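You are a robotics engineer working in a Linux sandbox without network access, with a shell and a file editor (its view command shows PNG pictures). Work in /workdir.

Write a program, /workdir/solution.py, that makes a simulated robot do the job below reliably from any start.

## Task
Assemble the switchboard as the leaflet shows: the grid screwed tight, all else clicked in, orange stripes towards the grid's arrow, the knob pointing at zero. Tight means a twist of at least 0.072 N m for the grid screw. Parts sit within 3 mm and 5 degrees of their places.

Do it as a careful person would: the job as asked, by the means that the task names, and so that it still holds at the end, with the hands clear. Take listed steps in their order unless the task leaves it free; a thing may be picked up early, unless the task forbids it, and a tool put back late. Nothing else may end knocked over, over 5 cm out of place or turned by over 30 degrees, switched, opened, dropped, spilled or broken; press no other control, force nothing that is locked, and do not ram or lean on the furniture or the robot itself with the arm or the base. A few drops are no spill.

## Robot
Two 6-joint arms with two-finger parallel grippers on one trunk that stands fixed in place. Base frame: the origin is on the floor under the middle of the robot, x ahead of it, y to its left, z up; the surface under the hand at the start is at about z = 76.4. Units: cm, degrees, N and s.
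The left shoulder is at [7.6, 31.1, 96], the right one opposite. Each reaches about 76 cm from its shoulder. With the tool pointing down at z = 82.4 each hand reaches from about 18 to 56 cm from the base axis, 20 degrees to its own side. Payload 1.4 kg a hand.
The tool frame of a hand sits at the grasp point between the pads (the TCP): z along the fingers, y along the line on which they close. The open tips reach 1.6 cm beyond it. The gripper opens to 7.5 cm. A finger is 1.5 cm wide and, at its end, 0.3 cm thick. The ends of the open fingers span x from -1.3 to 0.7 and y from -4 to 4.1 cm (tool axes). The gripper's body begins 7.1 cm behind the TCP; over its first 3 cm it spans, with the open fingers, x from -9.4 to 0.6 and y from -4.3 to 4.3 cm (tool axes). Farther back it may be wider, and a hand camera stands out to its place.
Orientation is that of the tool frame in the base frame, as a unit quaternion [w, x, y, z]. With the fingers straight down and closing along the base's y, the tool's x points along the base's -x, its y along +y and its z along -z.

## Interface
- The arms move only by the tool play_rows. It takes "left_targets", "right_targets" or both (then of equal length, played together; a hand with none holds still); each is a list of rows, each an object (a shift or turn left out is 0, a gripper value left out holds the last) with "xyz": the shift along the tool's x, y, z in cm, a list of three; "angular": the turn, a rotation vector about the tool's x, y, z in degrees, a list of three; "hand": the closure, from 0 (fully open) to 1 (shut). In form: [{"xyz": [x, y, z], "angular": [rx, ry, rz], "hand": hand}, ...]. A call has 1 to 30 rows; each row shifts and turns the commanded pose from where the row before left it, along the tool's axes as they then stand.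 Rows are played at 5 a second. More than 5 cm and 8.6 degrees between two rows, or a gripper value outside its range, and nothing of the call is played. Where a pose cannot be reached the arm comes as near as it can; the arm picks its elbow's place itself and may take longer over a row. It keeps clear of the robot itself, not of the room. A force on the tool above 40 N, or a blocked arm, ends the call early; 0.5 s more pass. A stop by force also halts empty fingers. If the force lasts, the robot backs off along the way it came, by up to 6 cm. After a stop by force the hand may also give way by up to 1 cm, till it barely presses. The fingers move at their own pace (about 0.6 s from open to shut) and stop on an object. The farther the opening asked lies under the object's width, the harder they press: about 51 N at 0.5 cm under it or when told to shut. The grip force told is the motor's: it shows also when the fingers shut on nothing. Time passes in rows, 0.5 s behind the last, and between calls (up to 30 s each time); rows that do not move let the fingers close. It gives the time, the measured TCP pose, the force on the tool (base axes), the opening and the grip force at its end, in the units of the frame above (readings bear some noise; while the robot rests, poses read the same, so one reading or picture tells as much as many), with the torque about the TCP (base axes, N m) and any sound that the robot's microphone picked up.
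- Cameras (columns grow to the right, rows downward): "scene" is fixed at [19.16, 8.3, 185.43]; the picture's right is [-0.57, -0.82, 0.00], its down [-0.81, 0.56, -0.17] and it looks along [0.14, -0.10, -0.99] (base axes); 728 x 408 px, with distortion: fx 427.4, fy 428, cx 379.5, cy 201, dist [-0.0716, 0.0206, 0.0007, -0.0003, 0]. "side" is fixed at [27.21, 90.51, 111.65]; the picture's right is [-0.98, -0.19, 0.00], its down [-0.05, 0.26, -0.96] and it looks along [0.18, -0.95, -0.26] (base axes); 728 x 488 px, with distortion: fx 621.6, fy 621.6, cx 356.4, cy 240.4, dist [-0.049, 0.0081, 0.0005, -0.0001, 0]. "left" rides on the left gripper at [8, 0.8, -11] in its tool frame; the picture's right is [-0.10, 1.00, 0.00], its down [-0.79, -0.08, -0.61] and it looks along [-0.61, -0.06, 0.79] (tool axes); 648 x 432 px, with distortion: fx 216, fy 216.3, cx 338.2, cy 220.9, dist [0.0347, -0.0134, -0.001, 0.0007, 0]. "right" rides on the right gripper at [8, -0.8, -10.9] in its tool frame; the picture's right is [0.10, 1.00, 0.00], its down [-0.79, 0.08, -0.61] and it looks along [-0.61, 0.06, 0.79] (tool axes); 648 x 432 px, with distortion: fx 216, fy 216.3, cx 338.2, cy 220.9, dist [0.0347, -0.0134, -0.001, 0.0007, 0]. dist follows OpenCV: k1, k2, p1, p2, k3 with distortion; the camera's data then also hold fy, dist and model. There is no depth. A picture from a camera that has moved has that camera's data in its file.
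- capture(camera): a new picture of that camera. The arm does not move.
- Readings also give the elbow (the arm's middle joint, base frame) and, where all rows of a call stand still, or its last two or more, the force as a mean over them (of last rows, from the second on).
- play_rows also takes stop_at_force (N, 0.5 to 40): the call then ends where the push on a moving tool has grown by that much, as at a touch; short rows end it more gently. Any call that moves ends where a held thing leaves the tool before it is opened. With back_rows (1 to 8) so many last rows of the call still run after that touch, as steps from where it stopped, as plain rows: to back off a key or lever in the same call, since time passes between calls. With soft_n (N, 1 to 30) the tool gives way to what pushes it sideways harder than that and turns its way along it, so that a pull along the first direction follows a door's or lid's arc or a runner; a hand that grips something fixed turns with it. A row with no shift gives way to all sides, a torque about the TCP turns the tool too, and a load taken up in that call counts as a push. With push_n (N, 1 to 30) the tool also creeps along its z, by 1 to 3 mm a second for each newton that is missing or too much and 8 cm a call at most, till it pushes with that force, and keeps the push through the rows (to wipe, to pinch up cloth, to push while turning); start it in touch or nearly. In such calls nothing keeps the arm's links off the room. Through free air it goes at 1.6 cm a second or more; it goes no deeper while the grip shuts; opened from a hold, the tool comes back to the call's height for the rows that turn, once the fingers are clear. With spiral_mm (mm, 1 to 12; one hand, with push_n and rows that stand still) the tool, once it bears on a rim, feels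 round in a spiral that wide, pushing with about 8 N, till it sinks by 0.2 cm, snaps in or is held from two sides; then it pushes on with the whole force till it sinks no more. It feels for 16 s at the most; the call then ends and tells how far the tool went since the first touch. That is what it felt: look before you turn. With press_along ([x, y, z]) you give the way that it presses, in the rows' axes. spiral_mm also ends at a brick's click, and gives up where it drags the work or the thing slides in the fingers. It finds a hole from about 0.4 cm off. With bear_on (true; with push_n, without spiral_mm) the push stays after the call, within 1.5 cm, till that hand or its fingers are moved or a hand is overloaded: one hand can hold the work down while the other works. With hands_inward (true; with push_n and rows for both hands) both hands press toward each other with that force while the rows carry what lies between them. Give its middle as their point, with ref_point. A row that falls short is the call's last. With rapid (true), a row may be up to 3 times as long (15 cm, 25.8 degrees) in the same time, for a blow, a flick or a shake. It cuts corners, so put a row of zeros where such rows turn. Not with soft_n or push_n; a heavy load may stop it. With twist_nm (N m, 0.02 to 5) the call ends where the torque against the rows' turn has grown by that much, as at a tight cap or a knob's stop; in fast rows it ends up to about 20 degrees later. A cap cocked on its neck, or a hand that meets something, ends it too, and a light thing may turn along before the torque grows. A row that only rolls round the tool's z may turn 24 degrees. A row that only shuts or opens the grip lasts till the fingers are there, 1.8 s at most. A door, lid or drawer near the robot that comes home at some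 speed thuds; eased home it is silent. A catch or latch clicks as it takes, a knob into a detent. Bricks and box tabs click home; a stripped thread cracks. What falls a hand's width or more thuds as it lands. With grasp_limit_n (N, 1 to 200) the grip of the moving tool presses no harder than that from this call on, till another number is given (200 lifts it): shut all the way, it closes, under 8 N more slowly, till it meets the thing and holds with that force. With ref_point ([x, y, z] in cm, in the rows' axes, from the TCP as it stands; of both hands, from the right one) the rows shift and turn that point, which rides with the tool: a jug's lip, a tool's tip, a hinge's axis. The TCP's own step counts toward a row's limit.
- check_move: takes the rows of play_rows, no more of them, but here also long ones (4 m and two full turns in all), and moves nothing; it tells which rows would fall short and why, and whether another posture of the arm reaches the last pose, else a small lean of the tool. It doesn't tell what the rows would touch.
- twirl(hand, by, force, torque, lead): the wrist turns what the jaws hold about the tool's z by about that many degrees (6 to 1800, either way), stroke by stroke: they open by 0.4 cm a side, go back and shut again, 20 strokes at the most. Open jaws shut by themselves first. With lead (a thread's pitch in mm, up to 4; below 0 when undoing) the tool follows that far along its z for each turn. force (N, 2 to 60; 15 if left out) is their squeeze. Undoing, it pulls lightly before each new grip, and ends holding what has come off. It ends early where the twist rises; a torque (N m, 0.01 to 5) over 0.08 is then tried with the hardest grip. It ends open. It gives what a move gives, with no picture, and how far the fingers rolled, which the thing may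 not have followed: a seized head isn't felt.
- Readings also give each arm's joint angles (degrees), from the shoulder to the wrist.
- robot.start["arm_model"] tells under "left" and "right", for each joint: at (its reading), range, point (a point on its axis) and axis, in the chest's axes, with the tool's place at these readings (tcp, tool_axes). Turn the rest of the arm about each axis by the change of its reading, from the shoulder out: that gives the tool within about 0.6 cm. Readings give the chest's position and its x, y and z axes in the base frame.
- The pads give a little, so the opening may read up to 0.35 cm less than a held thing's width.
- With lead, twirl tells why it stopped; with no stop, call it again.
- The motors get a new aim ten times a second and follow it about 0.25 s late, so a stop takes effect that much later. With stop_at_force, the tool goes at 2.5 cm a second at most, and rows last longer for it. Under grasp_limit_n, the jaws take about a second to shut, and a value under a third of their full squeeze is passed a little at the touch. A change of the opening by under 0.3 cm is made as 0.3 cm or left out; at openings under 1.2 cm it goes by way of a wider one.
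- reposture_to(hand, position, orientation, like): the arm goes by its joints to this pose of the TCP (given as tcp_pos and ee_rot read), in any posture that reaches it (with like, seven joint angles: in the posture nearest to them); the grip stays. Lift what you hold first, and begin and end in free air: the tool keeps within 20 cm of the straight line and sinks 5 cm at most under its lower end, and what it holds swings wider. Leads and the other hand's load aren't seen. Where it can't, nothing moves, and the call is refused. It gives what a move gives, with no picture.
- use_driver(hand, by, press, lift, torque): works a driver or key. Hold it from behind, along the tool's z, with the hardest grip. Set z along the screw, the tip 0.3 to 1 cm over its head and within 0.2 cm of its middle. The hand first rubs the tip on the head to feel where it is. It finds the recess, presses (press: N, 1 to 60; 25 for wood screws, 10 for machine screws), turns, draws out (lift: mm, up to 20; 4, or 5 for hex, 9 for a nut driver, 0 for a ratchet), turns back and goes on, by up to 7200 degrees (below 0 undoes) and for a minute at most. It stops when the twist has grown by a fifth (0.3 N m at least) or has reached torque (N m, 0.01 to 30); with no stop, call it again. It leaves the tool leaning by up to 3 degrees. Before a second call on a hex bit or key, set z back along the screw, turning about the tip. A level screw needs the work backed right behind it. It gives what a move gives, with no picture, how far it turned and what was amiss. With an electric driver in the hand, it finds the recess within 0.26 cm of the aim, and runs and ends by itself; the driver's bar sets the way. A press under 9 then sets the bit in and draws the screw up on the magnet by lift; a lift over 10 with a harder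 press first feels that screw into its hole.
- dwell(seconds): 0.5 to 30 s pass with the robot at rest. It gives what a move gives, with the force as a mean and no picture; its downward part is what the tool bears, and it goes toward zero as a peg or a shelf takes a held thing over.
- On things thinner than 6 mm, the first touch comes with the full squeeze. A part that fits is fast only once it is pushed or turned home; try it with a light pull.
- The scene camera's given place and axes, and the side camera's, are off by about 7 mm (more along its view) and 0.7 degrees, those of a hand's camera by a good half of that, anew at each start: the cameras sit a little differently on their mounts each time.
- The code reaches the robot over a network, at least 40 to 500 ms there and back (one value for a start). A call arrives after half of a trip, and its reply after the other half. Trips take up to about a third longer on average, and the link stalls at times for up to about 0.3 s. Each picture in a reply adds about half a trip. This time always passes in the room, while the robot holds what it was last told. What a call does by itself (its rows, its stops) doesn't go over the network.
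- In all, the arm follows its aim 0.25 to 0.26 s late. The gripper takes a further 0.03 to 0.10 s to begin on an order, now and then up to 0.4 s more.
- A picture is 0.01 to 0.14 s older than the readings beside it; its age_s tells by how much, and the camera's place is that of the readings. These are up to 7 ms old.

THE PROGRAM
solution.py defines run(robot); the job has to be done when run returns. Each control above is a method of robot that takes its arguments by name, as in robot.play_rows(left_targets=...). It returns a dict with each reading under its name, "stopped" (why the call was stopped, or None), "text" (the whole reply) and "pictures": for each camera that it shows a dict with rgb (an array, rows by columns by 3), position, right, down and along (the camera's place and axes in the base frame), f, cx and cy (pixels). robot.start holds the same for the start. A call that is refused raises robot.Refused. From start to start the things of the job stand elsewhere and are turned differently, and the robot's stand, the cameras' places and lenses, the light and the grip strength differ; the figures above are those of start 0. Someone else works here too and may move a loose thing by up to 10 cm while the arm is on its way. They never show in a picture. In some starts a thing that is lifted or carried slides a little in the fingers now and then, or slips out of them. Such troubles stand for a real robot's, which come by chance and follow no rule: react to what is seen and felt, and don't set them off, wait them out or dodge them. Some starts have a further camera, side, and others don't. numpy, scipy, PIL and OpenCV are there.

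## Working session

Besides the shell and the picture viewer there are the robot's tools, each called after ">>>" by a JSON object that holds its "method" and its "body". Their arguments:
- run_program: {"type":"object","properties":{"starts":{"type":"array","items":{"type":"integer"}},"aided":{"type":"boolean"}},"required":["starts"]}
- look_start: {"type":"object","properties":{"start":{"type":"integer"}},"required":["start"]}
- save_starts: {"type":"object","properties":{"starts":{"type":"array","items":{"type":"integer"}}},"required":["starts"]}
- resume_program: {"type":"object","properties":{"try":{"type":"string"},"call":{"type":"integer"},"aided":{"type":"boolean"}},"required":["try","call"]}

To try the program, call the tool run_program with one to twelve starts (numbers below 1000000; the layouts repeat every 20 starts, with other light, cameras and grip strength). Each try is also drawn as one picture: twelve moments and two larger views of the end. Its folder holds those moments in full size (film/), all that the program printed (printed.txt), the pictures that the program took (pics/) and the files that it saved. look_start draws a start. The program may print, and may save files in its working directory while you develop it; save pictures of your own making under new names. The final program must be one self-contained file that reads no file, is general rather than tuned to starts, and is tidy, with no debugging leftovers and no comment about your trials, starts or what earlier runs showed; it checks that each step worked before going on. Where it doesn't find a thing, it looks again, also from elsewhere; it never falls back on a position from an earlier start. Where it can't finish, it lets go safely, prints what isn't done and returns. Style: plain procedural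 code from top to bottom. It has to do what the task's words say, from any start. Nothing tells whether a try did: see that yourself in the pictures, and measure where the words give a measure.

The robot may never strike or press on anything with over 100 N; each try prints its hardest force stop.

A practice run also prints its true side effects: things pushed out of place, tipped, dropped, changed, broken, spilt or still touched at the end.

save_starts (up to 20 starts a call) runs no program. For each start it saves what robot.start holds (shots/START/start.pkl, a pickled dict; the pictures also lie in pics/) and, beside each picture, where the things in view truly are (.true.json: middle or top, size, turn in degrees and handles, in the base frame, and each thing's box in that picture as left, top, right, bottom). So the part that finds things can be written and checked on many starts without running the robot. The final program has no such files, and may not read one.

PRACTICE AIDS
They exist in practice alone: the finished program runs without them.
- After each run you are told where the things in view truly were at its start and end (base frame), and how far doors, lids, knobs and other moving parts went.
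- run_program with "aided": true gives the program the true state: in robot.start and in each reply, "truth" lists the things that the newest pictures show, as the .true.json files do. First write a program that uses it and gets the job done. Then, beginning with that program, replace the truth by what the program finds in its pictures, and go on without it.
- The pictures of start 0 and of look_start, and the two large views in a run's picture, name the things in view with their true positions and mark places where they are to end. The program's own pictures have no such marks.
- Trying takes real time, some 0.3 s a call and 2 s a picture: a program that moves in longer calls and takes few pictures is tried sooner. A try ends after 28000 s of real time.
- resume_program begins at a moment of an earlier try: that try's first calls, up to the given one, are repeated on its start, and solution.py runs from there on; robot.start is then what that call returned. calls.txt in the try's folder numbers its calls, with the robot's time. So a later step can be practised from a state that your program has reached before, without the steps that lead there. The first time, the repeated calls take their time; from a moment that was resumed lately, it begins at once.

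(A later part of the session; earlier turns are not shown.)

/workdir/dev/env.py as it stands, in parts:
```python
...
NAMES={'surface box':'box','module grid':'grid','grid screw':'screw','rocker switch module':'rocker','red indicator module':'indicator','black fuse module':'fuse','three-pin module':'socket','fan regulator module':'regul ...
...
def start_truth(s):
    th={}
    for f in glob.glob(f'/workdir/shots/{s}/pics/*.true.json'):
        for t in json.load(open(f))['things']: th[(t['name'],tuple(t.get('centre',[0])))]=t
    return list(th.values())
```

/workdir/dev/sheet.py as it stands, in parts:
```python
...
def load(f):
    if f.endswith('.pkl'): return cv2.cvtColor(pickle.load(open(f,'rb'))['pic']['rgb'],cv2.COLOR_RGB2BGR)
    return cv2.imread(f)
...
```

```bash
cd /workdir; cat src/e_track.py src/f_moves.py; cat dev/xp.py dev/env.py
```

```text
# ---------------------------------------------------------------- keeping track of the arms' errors and the parts
# One Kalman filter holds both arms' errors and a twist for each thing. Every picture refines them together.

world = Record(robot=None, reply=None, hands=[], things=[], doubt=np.zeros((0, 0)))
TABLE = Record(shape=SHAPES["table"], pose=flat(0, 0, TABLE_Z))


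def new_slot(doubts):
    size = len(world.doubt)
    world.doubt = np.pad(world.doubt, (0, len(doubts)))
    world.doubt[size:, size:] = np.diag(np.square(doubts))
    return slice(size, len(world.doubt))


def add_thing(kind, frame, doubts):
    thing = Record(kind=kind, shape=SHAPES[kind], pose=frame, slot=new_slot(doubts), holder=None, grip=None,
                   seated=False, lost=False)
    world.things.append(thing)
    return thing


def loosen(thing, doubts):
    """Add to a thing's doubt: six standard deviations of a twist, or a square root of its covariance."""
    root = np.diag(doubts) if np.ndim(doubts) == 1 else doubts
    world.doubt[thing.slot, thing.slot] += root @ root.T


def put(thing, frame, doubts):
    """Forget what was known of a thing's pose."""
    thing.pose, thing.lost = frame, False
    world.doubt[thing.slot], world.doubt[:, thing.slot] = 0, 0
    loosen(thing, doubts)


def lever(offset):
    """Turns a twist about a point into the same twist about the point at this offset from it."""
    result = np.eye(6)
    result[:3, 3:] = np.radians(np.cross(np.eye(3), offset).T)
    return result


def both_axes(frame):
    return np.kron(np.eye(2), frame[:3, :3])


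def tool_slopes(hand):
    """How the tool's twist depends on all that the filter holds."""
    tool, slopes = tool_of(hand), np.zeros((6, len(world.doubt)))
    for index, step in enumerate(0.01 * np.eye(len(hand.error))[:REST.stop]):
        slopes[:, hand.slot.start + index] = twist_between(tool, true_pose(hand, hand.joints, hand.error + step)) / 0.01
    return slopes


def thing_slopes(thing, tools):
    """How a thing's twist about its middle depends on all that the filter holds; in a hand it is kept in tool axes."""
    slopes = np.zeros((6, len(world.doubt)))
    slopes[:, thing.slot] = np.eye(6)
    if thing.holder is None:
        return slopes
    tool = tool_of(thing.holder)
    return both_axes(tool) @ slopes + lever(middle_of(thing) - tool[:3, 3]) @ tools[thing.holder.name]


def set_holder(thing, hand):
    """From now on the thing rides with this hand, or with none."""
    tools = {each.name: tool_slopes(each) for each in world.hands}
    change = np.eye(len(world.doubt))
    change[thing.slot] = thing_slopes(thing, tools)
    if thing.holder is not None:
        thing.holder.held = None
    thing.holder = hand
    if hand is not None:
        tool = tool_of(hand)
        change[thing.slot] = both_axes(tool).T @ (change[thing.slot] - lever(middle_of(thing) - tool[:3, 3]) @ tools[hand.name])
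        hand.held, thing.grip = thing, inv(tool) @ thing.pose
    world.doubt = change @ world.doubt @ change.T


def note_joints(hand, joints):
    """The arm has moved: the changeable rest of its error fades, and what it holds goes along."""
    keep = np.exp(-norm((joints - hand.joints) * (1, 1, 1, 0.7, 0.7, 0.4)) / 25 - 0.02)
    rest = np.arange(len(world.doubt))[hand.slot][REST]
    hand.error[REST] *= keep
    world.doubt[rest] *= keep
    world.doubt[:, rest] *= keep
    world.doubt[rest, rest] += (1 - keep ** 2) * ERROR_DOUBT[REST] ** 2
    hand.joints = joints
    if hand.held is not None:
        hand.held.pose = tool_of(hand) @ hand.held.grip


def remember():
    return ([hand.error.copy() for hand in world.hands], [(thing.pose, thing.grip) for thing in world.things],
            world.doubt.copy())


def restore(memory, change=None):
    """Go back to a remembered state, plus a change to it."""
    change = np.zeros(len(memory[2])) if change is None else change
    world.doubt = memory[2].copy()
    for hand, error in zip(world.hands, memory[0]):
        hand.error = error + change[hand.slot]
    for thing, (frame, grip) in zip(world.things, memory[1]):
        if thing.holder is None:
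            thing.pose = nudged(frame, change[thing.slot], carry(frame, thing.shape.middle))
        else:
            thing.grip = nudged(grip, change[thing.slot], carry(grip, thing.shape.middle))
            thing.pose = tool_of(thing.holder) @ thing.grip


def root_of(covariance):
    values, vectors = np.linalg.eigh(covariance)
    return vectors * np.sqrt(np.maximum(values, 0))


def hand_bodies(hand):
    tool = tool_of(hand)
    return [Record(shape=PALM, pose=tool)] + [Record(shape=finger, pose=tool @ flat(0, side * hand.width / 2, 0))
                                              for finger, side in zip(FINGERS, (1, -1))]


def backdrop(view, bodies):
    """All that may hide the bodies, or show behind them."""
    things = [thing for thing in world.things if not thing.lost and not any(thing is body for body in bodies)]
    return hand_bodies(view.hand) + things + [TABLE]


def measure_marks(view, bodies, marks, reach):
    """For edge points: what the picture shows across them, and how they move with all that the filter holds."""
    tools = {hand.name: tool_slopes(hand) for hand in world.hands if hand is view.hand or hand.held is not None}
    local, spots, across = place_marks(view, bodies, marks)
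    tool = tool_of(view.hand)
    camera = lever(view.pose[:3, 3] - tool[:3, 3]) @ tools[view.hand.name]
    camera[:, view.hand.slot][:, MOUNT] = both_axes(tool)
    slopes = -mark_slopes(view, local, across, view.pose[:3, 3]) @ camera
    for index, body in enumerate(bodies):
        mine = marks.body == index
        slopes[mine] += mark_slopes(view, local[mine], across[mine], middle_of(body)) @ thing_slopes(body, tools)
    return edge_responses(view, spots, across, marks.step, reach) + (slopes,)


def best_draw(strength, peak, slopes):
    """Of many random moves of the edge points along their slopes, the one that brings most of them onto edges."""
    reach = strength.shape[1] // 2
    left, sizes, right = np.linalg.svd(slopes, full_matrices=False)
    count = max(1, min(6, int((sizes > 0.5 * np.sqrt(len(slopes))).sum())))
    slopes, strength = left[:, :count] * sizes[:count], (np.minimum(strength, 1) * peak).astype(np.float32)
    rows = np.arange(len(slopes))[:, None] * (2 * reach + 1) + reach
    random, mean, spread = np.random.default_rng(0), np.zeros(count), np.eye(count)
    for blur in np.geomspace(max(reach / 7, 1.2), 1.0, 4):
        soft = np.max([np.roll(strength, k, 1) * np.exp(-0.5 * (k / blur) ** 2)
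                       for k in range(-int(2.5 * blur), int(2.5 * blur) + 1)], axis=0)
        soft[:, [0, -1]] = 0
        draws = mean + np.vstack([np.zeros(count), random.normal(size=(200 * count, count)) @ spread.T])
        score = soft.ravel()[rows + np.clip(np.rint(slopes @ draws.T), -reach, reach).astype(int)].mean(0)
        best = draws[np.argsort(0.004 * (draws ** 2).sum(1) - score)[:25]]
        mean, spread = best[0], root_of(0.6 * np.atleast_2d(np.cov(best.T)) + 0.0004 * np.eye(count))
    return mean @ right[:count]


def best_move(strength, peak, exact, slopes, state, scale, pixel_doubt=0.8):
    """The state, in units of its doubt, that best fits the edges near the edge points. Stray edges weigh little."""
    rows, change = np.arange(len(slopes)), np.zeros(len(state))
    for _ in range(5):
        miss = exact - (slopes @ change)[:, None]
        chosen = (peak * strength / (1 + (miss / (1.5 * scale)) ** 2)).argmax(1)
        miss, sure = miss[rows, chosen], np.minimum((peak * strength)[rows, chosen], 1)
        weight = (sure / (1 + (miss / scale) ** 2) / pixel_doubt) ** 2
        normal = slopes.T @ (slopes * weight[:, None]) + np.eye(len(state))
        change += np.linalg.solve(normal, slopes.T @ (weight * miss) - state - change)
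    return state + change, normal, (np.abs(miss) < 0.9) & (sure > 0.35)


def fit_things(view, bodies):
    """Update the filter from the bodies' edges in a hand's picture.

    Returns for each body how many edge points should show, and which share of them was found."""
    memory, root = remember(), root_of(world.doubt)
    others, state, spread = backdrop(view, bodies), np.zeros(len(root)), None
    shown = np.zeros(len(bodies), int)
    for stage in range(5):
        view.pose = tool_of(view.hand) @ mount_of(view.hand)
        others[:3] = hand_bodies(view.hand)
        if stage < 2 and spread is not None and spread < 4:
            continue
        if stage < 4:
            marks = edge_points(view, bodies, others, 9 if stage < 2 else 5)
        if len(marks.body) < 5:
            restore(memory)
            return shown, shown * 0.0
        if spread is None:
            spread = 2.5 * np.percentile(norm(measure_marks(view, bodies, marks, 1)[3] @ root, axis=1), 75)
        reach = int(np.clip(spread if stage == 0 else spread / 3, 5, 36)) if stage < 2 else (4, 2, 2)[stage - 2]
        strength, peak, exact, slopes = measure_marks(view, bodies, marks, reach)
        if stage < 2 and spread >= 4:
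            narrow = (1, 0.4)[stage]
            state = state + narrow * best_draw(strength, peak, narrow * slopes @ root)
        elif stage >= 2:
            state, normal, found = best_move(strength, peak, exact, slopes @ root, state, (1.5, 0.8, 0.5)[stage - 2])
        restore(memory, root @ state)
    world.doubt = root @ np.linalg.solve(normal, root.T)
    view.pose = tool_of(view.hand) @ mount_of(view.hand)
    shown = np.bincount(marks.body, minlength=len(bodies))
    return shown, np.bincount(marks.body, found, len(bodies)) / np.maximum(shown, 1)


# ---------------------------------------------------------------- where a hand's camera sits, from its view of the fingers

def finger_marks(view, width):
    """Points on the outlines of both fingers, and the picture's direction out of the finger at each."""
    parts = [(a + (b - a) * share, b - a) for a, b in zip(FINGER_OUTLINE[:-1], FINGER_OUTLINE[1:])
             for share in np.linspace(0, 1, int(2.5 * norm(b - a)) + 4)[1:-1]]
    points, ways = np.transpose(parts, (1, 0, 2))
    sides = np.repeat([1, -1], len(points))[:, None]
    mirror = np.where([False, True, False], sides, 1)
    points, ways = np.tile(points + (0, width / 2, 0), (2, 1)) * mirror, np.tile(ways, (2, 1)) * mirror
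    spots = project(view, points)
    along = unit(project(view, points + 0.02 * unit(ways)) - spots)
    return carry(inv(view.pose), points), spots, np.c_[along[:, 1], -along[:, 0]] * sides


def fit_mount(nominal, views):
    """The camera's true pose in the tool's frame, its covariance, and the share of the outlines that was found."""
    root = np.eye(6)
    root[:3, :3], root[3:, 3:] = nominal[:3, :3] * (0.25, 0.25, 0.5), 0.25 * np.eye(3)
    state = np.zeros(6)
    for stage, reach in enumerate((26, 9, 4, 2, 2)):
        found = []
        for view in views:
            view.pose = nudged(nominal, root @ state)
            local, spots, across = finger_marks(view, view.width)
            found.append(edge_responses(view, spots, across, np.ones((len(spots), 3)), reach)
                         + (-mark_slopes(view, local, across, view.pose[:3, 3]) @ root,))
        strength, peak, exact, slopes = map(np.concatenate, zip(*found))
        if stage < 2:
            narrow = (1, 0.35)[stage]
            state = state + narrow * best_draw(strength, peak, narrow * slopes)
        else:
            state, normal, found = best_move(strength, peak, exact, slopes, state, reach / 3, 0.45)
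    return nudged(nominal, root @ state), root @ np.linalg.solve(normal, root.T), found.mean()


# ---------------------------------------------------------------- moving the arms

FULL_OPENING = 7.5


def note(reply):
    """Take over the readings of a reply."""
    world.reply = reply
    for hand in world.hands:
        hand.read = pose(reply[hand.name + "_tcp_pos"],
                         Rotation.from_quat(np.roll(reply[hand.name + "_ee_rot"], -1)).as_matrix())
        hand.width, hand.squeeze = reply[hand.name + "_width"], reply[hand.name + "_grip_force"]
        hand.force = np.array(reply.get(hand.name + "_mean force", reply[hand.name + "_ft_force"]), float)
        hand.torque = np.array(reply[hand.name + "_torque"], float)
        if hand.last_read is None or np.abs(hand.read - hand.last_read).max() > 0.025:
            hand.last_read = hand.read
            note_joints(hand, arm_joints(inv(hand.shoulder) @ hand.read))
    return reply


def meet_robot(robot):
    world.robot, start = robot, robot.start
    chest = pose(start["chest position"], np.transpose(start["chest axes"]))
    for name in ("left", "right"):
        points = carry(chest, start["arm_model"][name]["point"])
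        world.hands.append(Record(name=name, shoulder=flat(*points[0, :2], points[1, 2]), error=ERROR_MEAN.copy(),
                                  slot=new_slot(ERROR_DOUBT), joints=np.zeros(6), last_read=None, held=None, mounts=[]))
    note(start)
    for hand in world.hands:
        hand.mount = inv(hand.read) @ make_view(start["pictures"][hand.name]).pose


def mean_pose(frames):
    return nudged(frames[0], np.median([twist_between(frames[0], frame) for frame in frames], axis=0))


def take_view(hand):
    """A picture from the hand's camera. Its place is steadier than the tool's reading, so the joints follow it."""
    view = make_view(world.robot.capture(camera=hand.name)["pictures"][hand.name])
    hand.mounts.append(inv(hand.read) @ view.pose)
    note_joints(hand, arm_joints(inv(hand.shoulder) @ view.pose @ inv(mean_pose(hand.mounts))))
    view.hand, view.width, view.pose = hand, hand.width, tool_of(hand) @ mount_of(hand)
    return view


def between(start, end, step=4.5, swing=8.0):
    """Poses along the straight way from one pose to another, the first left out."""
    twist = twist_between(start, end)
    count = int(max(1, np.ceil(max(norm(twist[:3]) / step, norm(twist[3:]) / swing))))
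    return [nudged(start, twist * (index + 1) / count) for index in range(count)]


def rows_through(hand, joints):
    rows, last = [], hand.shoulder @ arm_pose(hand.joints)
    for frame in hand.shoulder @ arm_pose(np.array(joints)):
        for stop in between(last, frame, 4.9, 8.5):
            step = inv(last) @ stop
            rows.append(dict(xyz=step[:3, 3].tolist(), angular=turn_vector(step).tolist()))
            last = stop
    return rows


def play(hand, rows, **options):
    """Plays rows; tells whether they all ran."""
    for first in range(0, len(rows), 30):
        if note(world.robot.play_rows(**{hand.name + "_targets": rows[first:first + 30]}, **options))["stopped"]:
            return False
    return True


def slide(hand, *tools, step=4.5, swing=8.0, **options):
    """Move the tool straight through these true poses."""
    way = [tool_of(hand)]
    for tool in tools:
        way += between(way[-1], tool, step, swing)
    return play(hand, rows_through(hand, joints_for(hand, way[1:])), **options)


def settle(hand, tool, within=0.07, tries=4):
    """The joints' friction leaves the tool a little off its aim: close the gap."""
    for _ in range(tries):
        miss = twist_between(tool_of(hand), tool)
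        if norm(miss[:3]) < within and norm(miss[3:]) < 8 * within:
            break
        slide(hand, tool)


def set_opening(hand, opening, **options):
    play(hand, [dict(hand=float(np.clip(1 - opening / FULL_OPENING, 0, 1)))], **options)


def calibrate_camera(hand):
    views = []
    for opening in (3.0, 5.0, FULL_OPENING):
        set_opening(hand, opening)
        views.append(take_view(hand))
    hand.mount, world.doubt[hand.slot, hand.slot][MOUNT, MOUNT], share = fit_mount(mean_pose(hand.mounts), views)
    return share
# experiment helpers (aided)
from env import *
import env
np.set_printoptions(suppress=True,linewidth=190,precision=2)
X=Record(n=0,truth=[])
class Spy:
    def __init__(s,r): s.r=r; s.start=r.start; s.Refused=r.Refused; s.calls=0
    def __getattr__(s,k):
        f=getattr(s.r,k)
        def g(**kw):
            o=f(**kw); s.calls+=1
            if 'truth' in o: X.truth=o['truth']
            X.last=o
            if o.get('stopped'): print('    stopped:',o['stopped'])
            extra=[l for l in o['text'].split('\n') if l and not l.startswith(('time:','left_','right_','chest','left joints','right joints'))]
            if extra and k!='capture': print('    said:',' | '.join(extra)[:600])
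            return o
        return g
def begin(robot,state=None):
    sys.stdout=open('log.txt','w',buffering=1)
    spy=Spy(robot)
    if state:
        w=pickle.load(open(state,'rb')); world.__dict__.update(w); world.robot=spy; note(robot.start if 'left_tcp_pos' in robot.start else spy.dwell(seconds=0.5)); spy.calls=w['calls']
        for t in world.things: t.shape=SHAPES[t.kind]
    else:
        meet_robot(spy); X.truth=robot.start['truth']
    return world.hands
def save(name):
    pickle.dump({k:v for k,v in world.__dict__.items() if k not in('robot','reply')}|dict(calls=world.robot.calls),open(name+'.state','wb')); print('== state',name,'call',world.robot.calls)
def from_truth(s):
    for b in truth_bodies(start_truth(s)):
        if b.tilt<5: add_thing(b.kind,b.pose,np.array([.05,.05,.02,.05,.05,.4])*(0.3 if b.kind=='board' else 1))
def the(kind): return [t for t in world.things if t.kind==kind]
def tr(kind):
    return [(t['centre'],t['yaw'],t['tilt']) for t in X.truth if NAMES.get(t['name'])==kind]
def snap(cam,name):
    p=world.robot.capture(camera=cam)['pictures'][cam]; X.n+=1
    pickle.dump(dict(pic=p,cam=cam,truth=X.truth),open(f'{X.n:02d}{name}.pkl','wb'))
def see(hand,name='',show=None):
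    v=take_view(hand); t0=tool_of(hand); B=[t for t in world.things if not t.lost and t.kind!='screw']
    n,sh=fit_things(v,B); X.n+=1
    print(f'  see {X.n:02d}{name}',hand.name,' '.join(f'{b.kind}:{a}/{s:.2f}' for b,a,s in zip(B,n,sh) if a>25),'corr',twist_between(t0,tool_of(hand)))
    if show: print('     truth',show.kind,tr(show.kind),'est',middle_of(show),round(yaw_of(show.pose)-90,1),round(angle_between(show.pose[:3,2],UP),1))
    pickle.dump(dict(pic=X.last['pictures'][hand.name],cam=hand.name,truth=X.truth,pose=v.pose,things=[(t.kind,t.pose) for t in world.things],tool=tool_of(hand),width=hand.width),open(f'{X.n:02d}{name}.pkl','wb'))
    return v
def fly(hand,goal,z=None):
    a=tool_of(hand); z=max(a[2,3],goal[2,3],90) if z is None else z
    def up(T):
        for zz in np.arange(z,T[2,3],-1.):
            U=shifted(T,(0,0,zz-T[2,3]))
            if joint_room(joints_for(hand,U))>1: return U
        return T
    A,B=up(a),up(goal); qa,qb=joints_for(hand,A),joints_for(hand,B)
    k=int(np.abs(qa-qb).max()/20)+1; mid=[true_pose(hand,qa+(qb-qa)*i/k) for i in range(1,k)]
    if joint_room(joints_for(hand,goal))<0: print('  !! unreachable',joints_for(hand,goal))
    slide(hand,A,*mid,B,goal); st(hand,goal,'fly')
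def st(hand,goal=None,name=''):
    print(f"  {name} t={world.reply['time']:.0f} {hand.name} at",tool_of(hand)[:3,3],*(['miss',twist_between(goal,tool_of(hand))] if goal is not None else []),'F',hand.force,'T',hand.torque,'w',hand.width,'g',hand.squeeze)
def shake(things,about,s,a):
    d=np.zeros((len(world.doubt),3))
    for t in things: d[t.slot]=(lever(middle_of(t)-about)*[s,s,0,0,0,a])[:,[0,1,5]]
    world.doubt+=d@d.T
import os
os.environ.setdefault('OPENBLAS_NUM_THREADS','1')
import glob as _g
for _f in sorted(_g.glob('/workdir/src/*.py')): exec(compile(open(_f).read(),_f,'exec'))
import pickle, json, time, sys, glob
def quat(q): return Rotation.from_quat([q[1],q[2],q[3],q[0]]).as_matrix()
def draw(view,bodies,others=(),s=2,fit=True,gamma=0.75):
    im=(255*(np.clip(view.rgb[...,::-1],0,255)/255)**gamma).astype('u1'); im=cv2.resize(im,None,fx=s,fy=s,interpolation=cv2.INTER_CUBIC)
    m=edge_points(view,list(bodies),list(others),2.5)
    if len(m.body):
        l,sp,ac=place_marks(view,list(bodies),m)
        st,pk,ex=edge_responses(view,sp,ac,m.step,2)
        ok=((np.abs(ex)<0.9)&pk&(st>0.35)).any(1)
        for p,o in zip(sp,ok):
            cv2.circle(im,tuple(int(v) for v in ((p+0.5)*s-0.5)*16),int(10 if s<4 else 16),(0,255,0) if o else (255,0,255),-1,cv2.LINE_AA,4)
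    return im
def tile(ims,cols,out='/workdir/v/t.png'):
    H=max(i.shape[0] for i in ims);W=max(i.shape[1] for i in ims)
    ims=[np.pad(i,((0,H-i.shape[0]),(0,W-i.shape[1]),(0,0))) for i in ims]
    while len(ims)%cols: ims.append(np.zeros_like(ims[0]))
    cv2.imwrite(out,np.vstack([np.hstack(ims[i:i+cols]) for i in range(0,len(ims),cols)]))
def label(im,t):
    im=np.ascontiguousarray(im); cv2.putText(im,t,(4,16),0,0.5,(0,0,0),3,cv2.LINE_AA); cv2.putText(im,t,(4,16),0,0.5,(0,255,255),1,cv2.LINE_AA); return im
NAMES={'surface box':'box','module grid':'grid','grid screw':'screw','rocker switch module':'rocker','red indicator module':'indicator','black fuse module':'fuse','three-pin module':'socket','fan regulator module':'regulator','regulator knob':'knob','face plate':'plate','switchboard kit board':'board'}
def truth_bodies(truth):
    out=[]
    for t in truth:
        k=NAMES.get(t['name'])
        if not k: continue
        sh=SHAPES[k]; c=np.array(t['centre'],float)
        if k=='board': out.append(Record(kind=k,shape=sh,pose=flat(c[0],c[1],BOARD_Z,t['yaw']+90),tilt=0)); continue
        R=turn((0,0,t['yaw']+90))
        if t['tilt']>5: R=R@turn((t['tilt'],0,0))
        out.append(Record(kind=k,shape=sh,pose=pose(c-R@sh.middle,R),tilt=t['tilt']))
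    return out
def start_truth(s):
    th={}
    for f in glob.glob(f'/workdir/shots/{s}/pics/*.true.json'):
        for t in json.load(open(f))['things']: th[(t['name'],tuple(t.get('centre',[0])))]=t
    return list(th.values())
```

```bash
cd /workdir; cat solution.py; cat lg; ls runs runs/007_start3; python3 tab2.py 2>&1 | head -120; cat dev/ov.py dev/sheet.py
```

```text
import sys; sys.path.insert(0,'/workdir/dev')
from xp import *
def run(robot):
    L,R=begin(robot,'/workdir/runs/010_start3/stroke11.state')
    box,grid=the('box')[0],the('grid')[0]
    hole=lambda: carry(box.pose,(0,-7.8,3.62))
    aim=lambda dz,yaw: pointing(hole()+(0,0,dz),yaw)@flat(-0.07,0,-1.62)
    def tz(n=3):
        r=[np.r_[R.force,R.torque*100]]
        for _ in range(n): play(R,[{}]); r.append(np.r_[R.force,R.torque*100])
        return np.array(r)[:,[2,5]].T.ravel()
    slide(R,aim(.2,0),aim(.2,60))
    for lim,tw,dz,push in ((200,.1,.2,4),(200,.12,.2,4),(200,.14,.2,4),(200,.16,.2,4),(200,.18,.2,4),(200,.2,.15,4),(200,.25,.1,4),(200,.3,.1,8)):
        slide(R,aim(dz,80))
        settle(R,aim(dz,80),.06); shake([box,grid],hole(),.03,.2); v=take_view(R); fit_things(v,[box,grid]+the('board')); settle(R,aim(dz,80),.06)
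        set_opening(R,0,grasp_limit_n=lim); print('LIM',lim,'TW',tw,'g',R.squeeze,'w',R.width,'dz',round(tool_of(R)[2,3]-1.62-hole()[2],2)); h0=hole()
        play(R,[{}]*3,push_n=push); z=tool_of(R)[2,3]-1.62-hole()[2]; print('   pressed dz',round(z,2),R.force)
        slide(R,*[aim(z,a) for a in np.linspace(80,-7,30)[1:]],twist_nm=tw,push_n=push); print('   turned',round(yaw_of(tool_of(R))%360-260,1),'dz',round(tool_of(R)[2,3]-1.62-hole()[2],2),'w',R.width,'load',tz())
        set_opening(R,2.2); slide(R,shifted(tool_of(R),(0,0,.3))); shake([box,grid],hole(),.3,2); v=take_view(R); fit_things(v,[box,grid]+the('board')); print('      ',tr('screw')[0],tr('box'),'rel',wrap(tr('screw')[0][1]-tr('box')[0][1]))
    save('end')
#!/bin/bash
# show a run's log compactly
f=$(ls -d /workdir/runs/$1*/log.txt | head -1)
sed -E -e 's/, \(\[62.7, -11.0, 77.2\], -62.0, 180\)//' -e 's/ (rocker|regulator|knob|plate|socket|board):[0-9]+\/[0-9.]+//g' -e '/said: stopped in row/d' $f | cut -c1-${2:-260}
runs:
002_start0
003_start6
004_start18
004_start4
006_start1
006_start10
006_start16
006_start19
006_start5
006_start8
007_start3
008_start3
009_start3
010_start3
011_start3
012_start3
013_start3

runs/007_start3:
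01.pkl
02.pkl
03.pkl
04.pkl
05.pkl
06.pkl
07pre.pkl
08down.pkl
09lifted.pkl
10side.pkl
11over.pkl
12over2.pkl
13touch.pkl
14pushed.pkl
15side.pkl
16left.pkl
17pre.pkl
18lifted.pkl
19over.pkl
20over2.pkl
21touch.pkl
22pushed.pkl
23left.pkl
cal.state
calls.txt
film
film.png
grid_hover.state
grid_in.state
log.txt
pics
printed.txt
rocker_hover.state
rocker_in.state
solution.py
 0 side box [44.5, 7.0, 79.1] -90.0 | fuse(39,-22,78.5;-3,90) fan r(46,-22,79.1;-90,0) red i(32,-28,78.3;180,78) knob(47,-14,78.1;-170,0) three(29,-18,77.8;57,0)
 1 side box [39.5, 7.0, 79.1] -90.0 | fuse(27,-20,78.2;-180,87) fan r(41,-22,79.1;-90,0) screw(63,4,76.7;156,78) red i(40,-28,78.5;-123,90) knob(41,-10,78.1;-90,0) switc(45,7,77.2;-90,0) three(25,-12,77.8;7,0)
 2 side box [44.0, -11.6, 79.1] -89.0 | fuse(46,-42,78.5;67,90) fan r(32,-46,78.8;164,13) red i(33,-29,78.5;148,90) knob(41,-28,78.1;78,0) switc(50,-12,77.2;-89,0) three(43,-35,78.7;-45,0)
 3 side box [39.5, 2.0, 79.1] -90.0 | fuse(31,-22,78.5;144,90) fan r(40,-25,79.1;-95,0) screw(63,-11,77.2;-62,180) red i(26,-14,78.2;180,82) knob(40,-19,78.1;-14,0) switc(45,2,77.2;-90,0) three(33,-30,78.7;-84,0)
 4 side box [34.8, 7.4, 79.1] -90.0 | fuse(20,-15,77.6;-155,90) fan r(37,-22,79.1;-90,0) red i(20,-8,77.6;25,90) knob(26,-16,78.1;100,0) switc(40,7,77.2;-90,0) three(18,-24,77.8;91,0)
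 5 side box [39.5, -13.0, 79.1] -90.0 | fuse(26,-43,77.6;167,90) fan r(41,-42,79.1;-90,0) screw(59,-15,77.6;-9,78) red i(26,-28,78.0;166,68) knob(42,-27,78.1;19,0) switc(45,-13,77.2;-90,0) three(34,-42,78.7;-90,0)
 6 side box [39.5, 2.0, 79.1] -90.0 | fuse(24,-14,77.6;-113,90) fan r(40,-29,79.1;69,0) screw(63,-2,76.7;-117,78) screw(63,-6,77.2;-33,180) red i(26,-27,78.1;170,90) knob(37,-12,78.1;26,0) switc(45,2,77.2;-90,0) three(34,-27,78.7;-90,0)
 7 side box [39.5, 7.0, 79.1] -90.0 | fuse(26,-8,78.1;-164,90) fan r(36,-9,79.1;154,0) red i(26,-23,78.1;180,87) knob(31,-16,78.1;168,0) switc(45,7,77.2;-90,0) three(41,-28,78.7;-64,0)
 8 side box [39.5, -13.0, 79.1] -90.0 | fuse(34,-44,78.5;-16,90) fan r(41,-42,79.1;-90,0) screw(63,-15,77.2;-21,180) screw(64,-22,77.1;79,113) red i(34,-34,78.5;139,90) knob(40,-33,78.1;34,0) switc(45,-13,77.2;-90,0) three(26,-40,78.3;-59,11)
 9 side box [44.5, 2.0, 79.1] -90.0 | fuse(31,-30,78.2;-180,87) fan r(46,-25,79.1;81,0) screw(67,-5,77.2;-45,30) red i(37,-24,78.5;84,90) knob(40,-14,78.1;-154,0) switc(50,2,77.2;-90,0) three(30,-20,77.8;-80,0)
10 side box [39.5, -13.0, 79.1] -90.0 | fuse(29,-35,78.5;-56,90) fan r(41,-46,79.1;-74,0) screw(62,-27,77.6;37,78) screw(64,-20,77.1;-1,108) red i(30,-27,78.5;171,90) knob(41,-30,78.1;-90,0) switc(45,-13,77.2;-90,0) three(33,-44,78.7;-104,0)
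11 side box [34.5, 7.0, 79.1] -90.0 | fuse(33,-29,78.5;108,90) fan r(36,-22,79.1;-90,0) screw(56,1,77.6;121,78) red i(22,-28,78.2;180,71) knob(33,-12,78.1;-70,0) switc(40,7,77.2;-90,0) three(24,-15,78.7;-9,0)
12 side box [39.8, -4.6, 79.1] -90.0 | fuse(24,-39,77.6;-152,90) fan r(36,-26,79.1;134,0) screw(62,-6,77.7;161,77) red i(25,-26,77.6;77,90) knob(42,-25,78.1;25,0) switc(45,-5,77.2;-90,0) three(34,-36,78.7;40,0)
13 side box [44.5, 2.0, 79.1] -90.0 | fuse(35,-19,78.5;-11,90) fan r(41,-25,79.1;-94,0) red i(37,-12,78.5;130,90) knob(44,-18,78.1;-76,0) switc(50,2,77.2;-90,0) three(32,-30,78.4;-9,14)
14 side box [39.5, 2.0, 79.1] -90.0 | fuse(43,-34,78.5;-7,90) fan r(23,-19,78.2;-109,0) red i(36,-34,78.5;-148,90) knob(34,-19,78.1;-140,0) switc(45,2,77.2;-90,0) three(32,-27,78.7;-90,0)
15 side box [49.5, -13.0, 79.1] -90.0 | fuse(50,-37,78.5;76,90) fan r(51,-45,79.1;78,0) screw(68,-26,77.6;-89,78) screw(72,-17,77.6;55,78) red i(39,-44,78.5;179,90) knob(51,-28,78.1;-115,0) switc(55,-13,77.2;-90,0) three(35,-33,77.8;2,0)
16 side box [33.0, -11.7, 79.1] -87.0 | fuse(31,-28,78.5;-1,90) fan r(36,-41,79.1;-87,0) screw(52,-24,77.6;-132,78) screw(56,-22,77.6;64,78) red i(21,-32,78.1;-158,92) knob(35,-34,78.1;3,0) switc(38,-11,77.2;-87,0) three(24,-43,78.7;54,0)
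17 side box [37.8, -5.3, 79.1] -89.0 | fuse(24,-23,77.6;-87,90) fan r(39,-39,79.1;119,0) red i(31,-31,78.5;-159,90) knob(40,-23,78.1;-89,0) switc(43,-5,77.2;-89,0) three(30,-41,78.7;-155,0)
18 side box [34.5, -8.0, 79.1] -90.0 | fuse(34,-30,78.5;-90,90) fan r(29,-24,79.1;0,0) red i(24,-43,78.5;-179,90) knob(34,-22,78.1;78,0) switc(40,-8,77.2;-90,0) switc(69,-8,89.7;-90,0) three(21,-32,78.3;174,13)
19 side box [33.2, 7.7, 79.1] -88.0 | fuse(35,-18,78.5;40,90) fan r(35,-10,79.1;24,0) screw(56,4,77.2;74,180) screw(58,-2,76.7;-49,78) red i(19,-22,77.9;172,180) knob(26,-6,78.1;44,0) switc(39,8,77.2;-88,0) three(31,-28,78.7;-16,0)
20 side box [44.5, 7.0, 79.1] -90.0 | fuse(39,-22,78.5;-3,90) fan r(46,-22,79.1;-90,0) red i(32,-28,78.3;180,78) knob(47,-14,78.1;-170,0) switc(50,7,77.2;-90,0) three(29,-18,77.8;57,0)
21 side box [39.5, 7.0, 79.1] -90.0 | fuse(27,-20,78.2;-180,87) fan r(41,-22,79.1;-90,0) screw(63,4,76.7;156,78) red i(40,-28,78.5;-123,90) knob(41,-10,78.1;-90,0) switc(45,7,77.2;-90,0) three(25,-12,77.8;7,0)
22 side box [44.0, -11.6, 79.1] -89.0 | fuse(46,-42,78.5;67,90) fan r(32,-46,78.8;164,13) red i(33,-29,78.5;148,90) knob(41,-28,78.1;78,0) switc(50,-12,77.2;-89,0) three(43,-35,78.7;-45,0)
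23 side box [39.5, 2.0, 79.1] -90.0 | fuse(31,-22,78.5;144,90) fan r(40,-25,79.1;-95,0) screw(63,-11,77.2;-62,180) red i(26,-14,78.2;180,82) knob(40,-19,78.1;-14,0) switc(45,2,77.2;-90,0) three(33,-30,78.7;-84,0)
24 side box [34.8, 7.4, 79.1] -90.0 | fuse(20,-15,77.6;-155,90) fan r(37,-22,79.1;-90,0) red i(20,-8,77.6;25,90) knob(26,-16,78.1;100,0) switc(40,7,77.2;-90,0) three(18,-24,77.8;91,0)
25 side box [39.5, -13.0, 79.1] -90.0 | fuse(26,-43,77.6;167,90) fan r(41,-42,79.1;-90,0) screw(59,-15,77.6;-9,78) red i(26,-28,78.0;166,68) knob(42,-27,78.1;20,0) switc(45,-13,77.2;-90,0) three(34,-42,78.7;-90,0)
26 side box [39.5, 2.0, 79.1] -90.0 | fuse(24,-14,77.6;-113,90) fan r(40,-29,79.1;69,0) screw(63,-6,77.2;-33,180) red i(26,-27,78.1;170,90) knob(37,-12,78.1;26,0) switc(45,2,77.2;-90,0) three(34,-27,78.7;-90,0)
27 side box [39.5, 7.0, 79.1] -90.0 | fuse(26,-8,78.1;-164,90) fan r(36,-9,79.1;154,0) red i(26,-23,78.1;180,87) knob(31,-16,78.1;169,0) switc(45,7,77.2;-90,0) three(41,-28,78.7;-64,0)
28 side box [39.5, -13.0, 79.1] -90.0 | fuse(34,-44,78.5;-16,90) fan r(41,-42,79.1;-90,0) screw(63,-15,77.2;-21,180) screw(64,-22,77.1;79,113) red i(34,-34,78.5;139,90) knob(40,-33,78.1;34,0) switc(45,-13,77.2;-90,0) three(26,-40,78.3;-59,11)
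29 side box [44.5, 2.0, 79.1] -90.0 | fuse(31,-30,78.2;-180,87) fan r(46,-25,79.1;81,0) screw(67,-5,77.2;-45,30) red i(37,-24,78.5;84,90) knob(40,-14,78.1;-154,0) switc(50,2,77.2;-90,0) three(30,-20,77.8;-80,0)
30 side box [39.5, -13.0, 79.1] -90.0 | fuse(29,-35,78.5;-56,90) fan r(41,-46,79.1;-74,0) screw(64,-20,77.1;-1,108) red i(30,-27,78.5;171,90) knob(41,-30,78.1;-90,0) switc(45,-13,77.2;-90,0) three(33,-44,78.7;-104,0)
31 side box [34.5, 7.0, 79.1] -90.0 | fuse(33,-29,78.5;108,90) fan r(36,-22,79.1;-90,0) screw(56,1,77.6;121,78) red i(22,-28,78.2;180,71) knob(33,-12,78.1;-70,0) switc(40,7,77.2;-90,0) three(24,-15,78.7;-9,0)
32 side box [39.8, -4.6, 79.1] -90.0 | fuse(24,-39,77.6;-152,90) fan r(36,-26,79.1;134,0) screw(62,-6,77.7;161,77) red i(25,-26,77.6;77,90) knob(42,-25,78.1;25,0) switc(45,-5,77.2;-90,0) three(34,-36,78.7;40,0)
33 side box [44.5, 2.0, 79.1] -90.0 | fuse(35,-19,78.5;-11,90) fan r(41,-25,79.1;-94,0) red i(37,-12,78.5;130,90) knob(44,-18,78.1;-76,0) switc(50,2,77.2;-90,0) three(32,-30,78.4;-9,14)
34 side box [39.5, 2.0, 79.1] -90.0 | fuse(43,-34,78.5;-7,90) fan r(23,-19,78.2;-109,0) red i(36,-34,78.5;-148,90) knob(34,-19,78.1;-140,0) switc(45,2,77.2;-90,0) three(32,-27,78.7;-90,0)
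35 side box [49.5, -13.0, 79.1] -90.0 | fuse(50,-37,78.5;76,90) fan r(51,-45,79.1;78,0) screw(68,-26,77.6;-89,78) screw(72,-17,77.6;55,78) red i(39,-44,78.5;179,90) knob(51,-28,78.1;-115,0) switc(55,-13,77.2;-90,0) three(35,-33,77.8;2,0)
36 side box [33.0, -11.7, 79.1] -87.0 | fuse(31,-28,78.5;-1,90) fan r(36,-41,79.1;-87,0) screw(52,-24,77.6;-132,78) screw(56,-22,77.6;64,78) red i(21,-32,78.1;-158,92) knob(35,-34,78.1;3,0) switc(38,-11,77.2;-87,0) three(24,-43,78.7;54,0)
37 side box [37.8, -5.3, 79.1] -89.0 | fuse(24,-23,77.6;-87,90) fan r(39,-39,79.1;119,0) red i(31,-31,78.5;-159,90) knob(40,-23,78.1;-89,0) switc(43,-5,77.2;-89,0) three(30,-41,78.7;-155,0)
38 side box [34.5, -8.0, 79.1] -90.0 | fuse(34,-30,78.5;-90,90) fan r(29,-24,79.1;0,0) red i(24,-43,78.5;-179,90) knob(34,-22,78.1;78,0) switc(40,-8,77.2;-90,0) three(21,-32,78.3;174,13)
39 side box [33.2, 7.7, 79.1] -88.0 | fuse(35,-18,78.5;40,90) fan r(35,-10,79.1;24,0) screw(56,4,77.2;74,180) screw(58,-2,76.7;-49,78) red i(19,-22,77.9;172,180) knob(26,-6,78.1;44,0) switc(39,8,77.2;-88,0) three(31,-28,78.7;-16,0)
# overlay saved estimates on saved pictures: ov.py [-s scale] [-c cols] [--crop ..] files
from env import *
import argparse
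a=argparse.ArgumentParser(); a.add_argument('files',nargs='+'); a.add_argument('-c',type=int,default=3); a.add_argument('-s',type=int,default=1); a.add_argument('--crop',type=int,nargs=4); a.add_argument('-n',action='store_true'); a.add_argument('-g',type=float,default=.75); a=a.parse_args()
ims=[]
for f in a.files:
    d=pickle.load(open(f,'rb')); v=make_view(d['pic']); B=[];O=[]
    if 'pose' in d and not a.n:
        v.pose=d['pose']; B=[Record(shape=SHAPES[k],pose=p) for k,p in d['things']]; t=d['tool']
        O=[Record(shape=PALM,pose=t)]+[Record(shape=FINGERS[i],pose=t@flat(0,s*d['width']/2,0)) for i,s in((0,1),(1,-1))]+[TABLE]
        im=draw(v,B,O,a.s,gamma=a.g)
    else: im=cv2.resize((255*(v.rgb[...,::-1]/255)**a.g).astype('u1'),None,fx=a.s,fy=a.s,interpolation=cv2.INTER_CUBIC)
    if a.crop: im=im[a.crop[1]*a.s:a.crop[3]*a.s,a.crop[0]*a.s:a.crop[2]*a.s]
    if d['cam'] in('left','right'): im=im[::-1,::-1]
    ims.append(label(im,os.path.basename(f)[:-4]))
tile(ims,a.c)
import sys,pickle,cv2,numpy as np,glob
def load(f):
    if f.endswith('.pkl'): return cv2.cvtColor(pickle.load(open(f,'rb'))['pic']['rgb'],cv2.COLOR_RGB2BGR)
    return cv2.imread(f)
def sheet(files,out,cols=3,crop=None,scale=1.0,rot=False):
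    ims=[]
    for f in files:
        im=load(f)
        if crop: im=im[crop[1]:crop[3],crop[0]:crop[2]]
        if rot: im=im[::-1,::-1]
        im=cv2.resize(im,None,fx=scale,fy=scale,interpolation=cv2.INTER_CUBIC if scale>1 else cv2.INTER_AREA)
        im=np.ascontiguousarray(im)
        cv2.putText(im,f.split('/')[-1][:-4],(4,16),0,0.55,(0,255,0),1,cv2.LINE_AA); ims.append(im)
    H=max(i.shape[0] for i in ims);W=max(i.shape[1] for i in ims)
    ims=[np.pad(i,((0,H-i.shape[0]),(0,W-i.shape[1]),(0,0))) for i in ims]
    while len(ims)%cols: ims.append(np.zeros_like(ims[0]))
    cv2.imwrite(out,np.vstack([np.hstack(ims[i:i+cols]) for i in range(0,len(ims),cols)]))
if __name__=='__main__':
    import argparse
    a=argparse.ArgumentParser(); a.add_argument('files',nargs='+'); a.add_argument('-o',default='/workdir/v/t.png'); a.add_argument('-c',type=int,default=3); a.add_argument('-s',type=float,default=1); a.add_argument('--crop',type=int,nargs=4); a.add_argument('-r',action='store_true')
    a=a.parse_args(); sheet(a.files,a.o,a.c,a.crop,a.s,a.r)
```

View /workdir/start0/pics/000_scene.png

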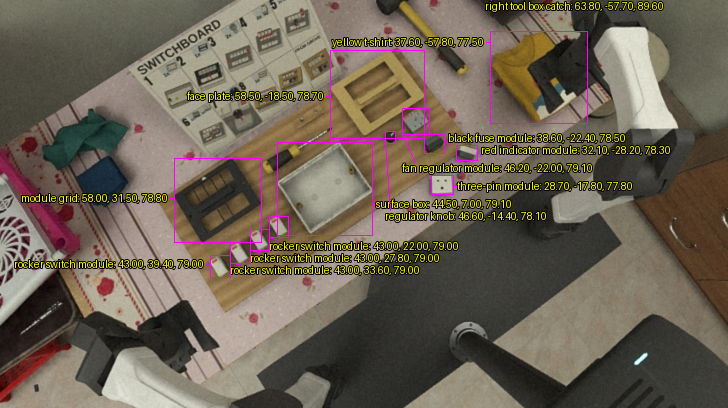

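```bash
cd /workdir/dev; python3 - <<'E'
from env import *
for s in (5,0):
    T=start_truth(s); box=[t for t in T if t['name']=='surface box'][0]; c=np.array(box['centre'])
    print('start',s,c)
    for t in T:
        if t['name'] in NAMES and t['name'] not in('switchboard kit board',): continue
        p=t.get('centre',t.get('top')); print('  ',t['name'],np.round(np.array(p)-[c[0],c[1],0],1),t.get('size'),t.get('yaw'),t.get('tilt'),[k for k in t if k not in('name','centre','size','yaw','tilt','box')])
for s in range(20):
    d=pickle.load(open(f'/workdir/shots/{s}/start.pkl','rb')); print(s,d['left_tcp_pos'],d['right_tcp_pos'],np.round(d['pictures']['scene']['position']),d['pictures']['scene']['rgb'].shape[:2],round(d['pictures']['scene']['f']))
E
python3 sheet.py ../shots/{2,4,5,8,15,19}/pics/*scene.png -c 2 -s 0.9; ls ../shots/2/pics ../runs/006_start1
```

```text
start 5 [ 39.5 -13.   79.1]
   switchboard kit board [ 5.5  0.  77.2] [76.0, 34.0, 1.7] -90.0 0 ['foot_top_z']
   cross screwdriver [13.  -0.1 78.8] [20.4, 3.4, 3.1] -90.0 1 ['foot_top_z', 'handles']
start 0 [44.5  7.  79.1]
   yellow t-shirt [ -6.9 -64.8  77.5] None None None ['corners', 'top_z', 'own_corners', 'lies_open', 'neck']
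   right tool box catch [ 19.3 -64.7  89.6] None None None ['handles', 'moves', 'axis', 'pivot', 'now', 'shut_open']
0 [25.7, 46.9, 99.43] [26.61, -45.72, 99.52] [ 19.   8. 185.] (408, 728) 427
1 [31.01, 12.36, 99.51] [26.19, -7.9, 99.54] [ 62. -20. 215.] (408, 728) 535
2 [30.42, 38.65, 99.32] [29.64, -29.67, 99.51] [ 20.  12. 186.] (408, 728) 451
3 [25.4, 10.0, 101.65] [30.91, -12.65, 99.53] [102.  22. 152.] (408, 728) 525
4 [28.64, 16.96, 99.54] [30.75, -29.99, 99.65] [  0.  -8. 182.] (408, 728) 402
5 [30.73, 30.03, 99.44] [29.76, -25.91, 99.53] [ 15. -19. 189.] (408, 728) 397
6 [29.32, 15.87, 102.4] [25.12, -10.6, 102.18] [ 46.  15. 221.] (408, 728) 489
7 [28.46, 17.22, 102.9] [26.52, -6.8, 99.51] [ 56. -19. 217.] (408, 728) 535
8 [27.43, -0.99, 99.53] [33.72, -29.77, 99.51] [ 68. -32. 177.] (408, 728) 430
9 [26.39, 7.34, 99.51] [30.47, -13.86, 99.56] [ 71. -15. 179.] (408, 728) 412
10 [27.33, -0.0, 99.56] [29.97, -25.68, 99.51] [  5. -85. 142.] (408, 728) 535
11 [29.61, 15.54, 99.5] [26.26, -7.74, 99.53] [ 64.   4. 178.] (408, 728) 484
12 [26.81, 5.64, 99.52] [30.64, -24.89, 99.51] [  2.  25. 217.] (408, 728) 535
13 [26.01, 8.59, 102.0] [29.19, -16.07, 99.56] [ 75.   4. 179.] (408, 728) 436
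14 [26.12, 7.86, 99.54] [28.72, -16.89, 99.57] [ 52.  27. 178.] (408, 728) 446
15 [30.14, 39.2, 99.17] [29.88, -25.79, 99.52] [ 31. -27. 187.] (408, 728) 464
16 [27.21, 2.18, 99.54] [27.33, -28.44, 99.51] [101. -15. 153.] (408, 728) 507
17 [27.23, 2.87, 99.51] [30.24, -25.45, 101.67] [ 25.  18. 181.] (408, 728) 464
18 [27.34, 2.22, 99.49] [28.16, -27.71, 102.58] [ 18.   4. 181.] (408, 728) 529
19 [29.15, 16.31, 102.05] [25.85, -9.01, 99.5] [ 59.  -3. 177.] (408, 728) 434
../runs/006_start1:
00right.pkl
01right.pkl
02right.pkl
03right.pkl
04right.pkl
05right.pkl
06right.pkl
07right.pkl
08right.pkl
09right.pkl
10right.pkl
11right.pkl
12right.pkl
13right.pkl
14right.pkl
15right.pkl
16right.pkl
17left.pkl
18left.pkl
19left.pkl
20left.pkl
21left.pkl
22left.pkl
23left.pkl
24left.pkl
25left.pkl
26left.pkl
27left.pkl
28left.pkl
29right.pkl
calls.txt
film
film.png
fl_half.pkl
fl_open.pkl
fl_shut.pkl
fr_half.pkl
fr_open.pkl
fr_shut.pkl
log.txt
pics
printed.txt
scene.pkl
side_a.pkl
side_b.pkl
solution.py

../shots/2/pics:
000_left.json
000_left.png
000_left.true.json
000_right.json
000_right.png
000_right.true.json
000_scene.json
000_scene.png
000_scene.true.json
000_side.json
000_side.png
000_side.true.json
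```

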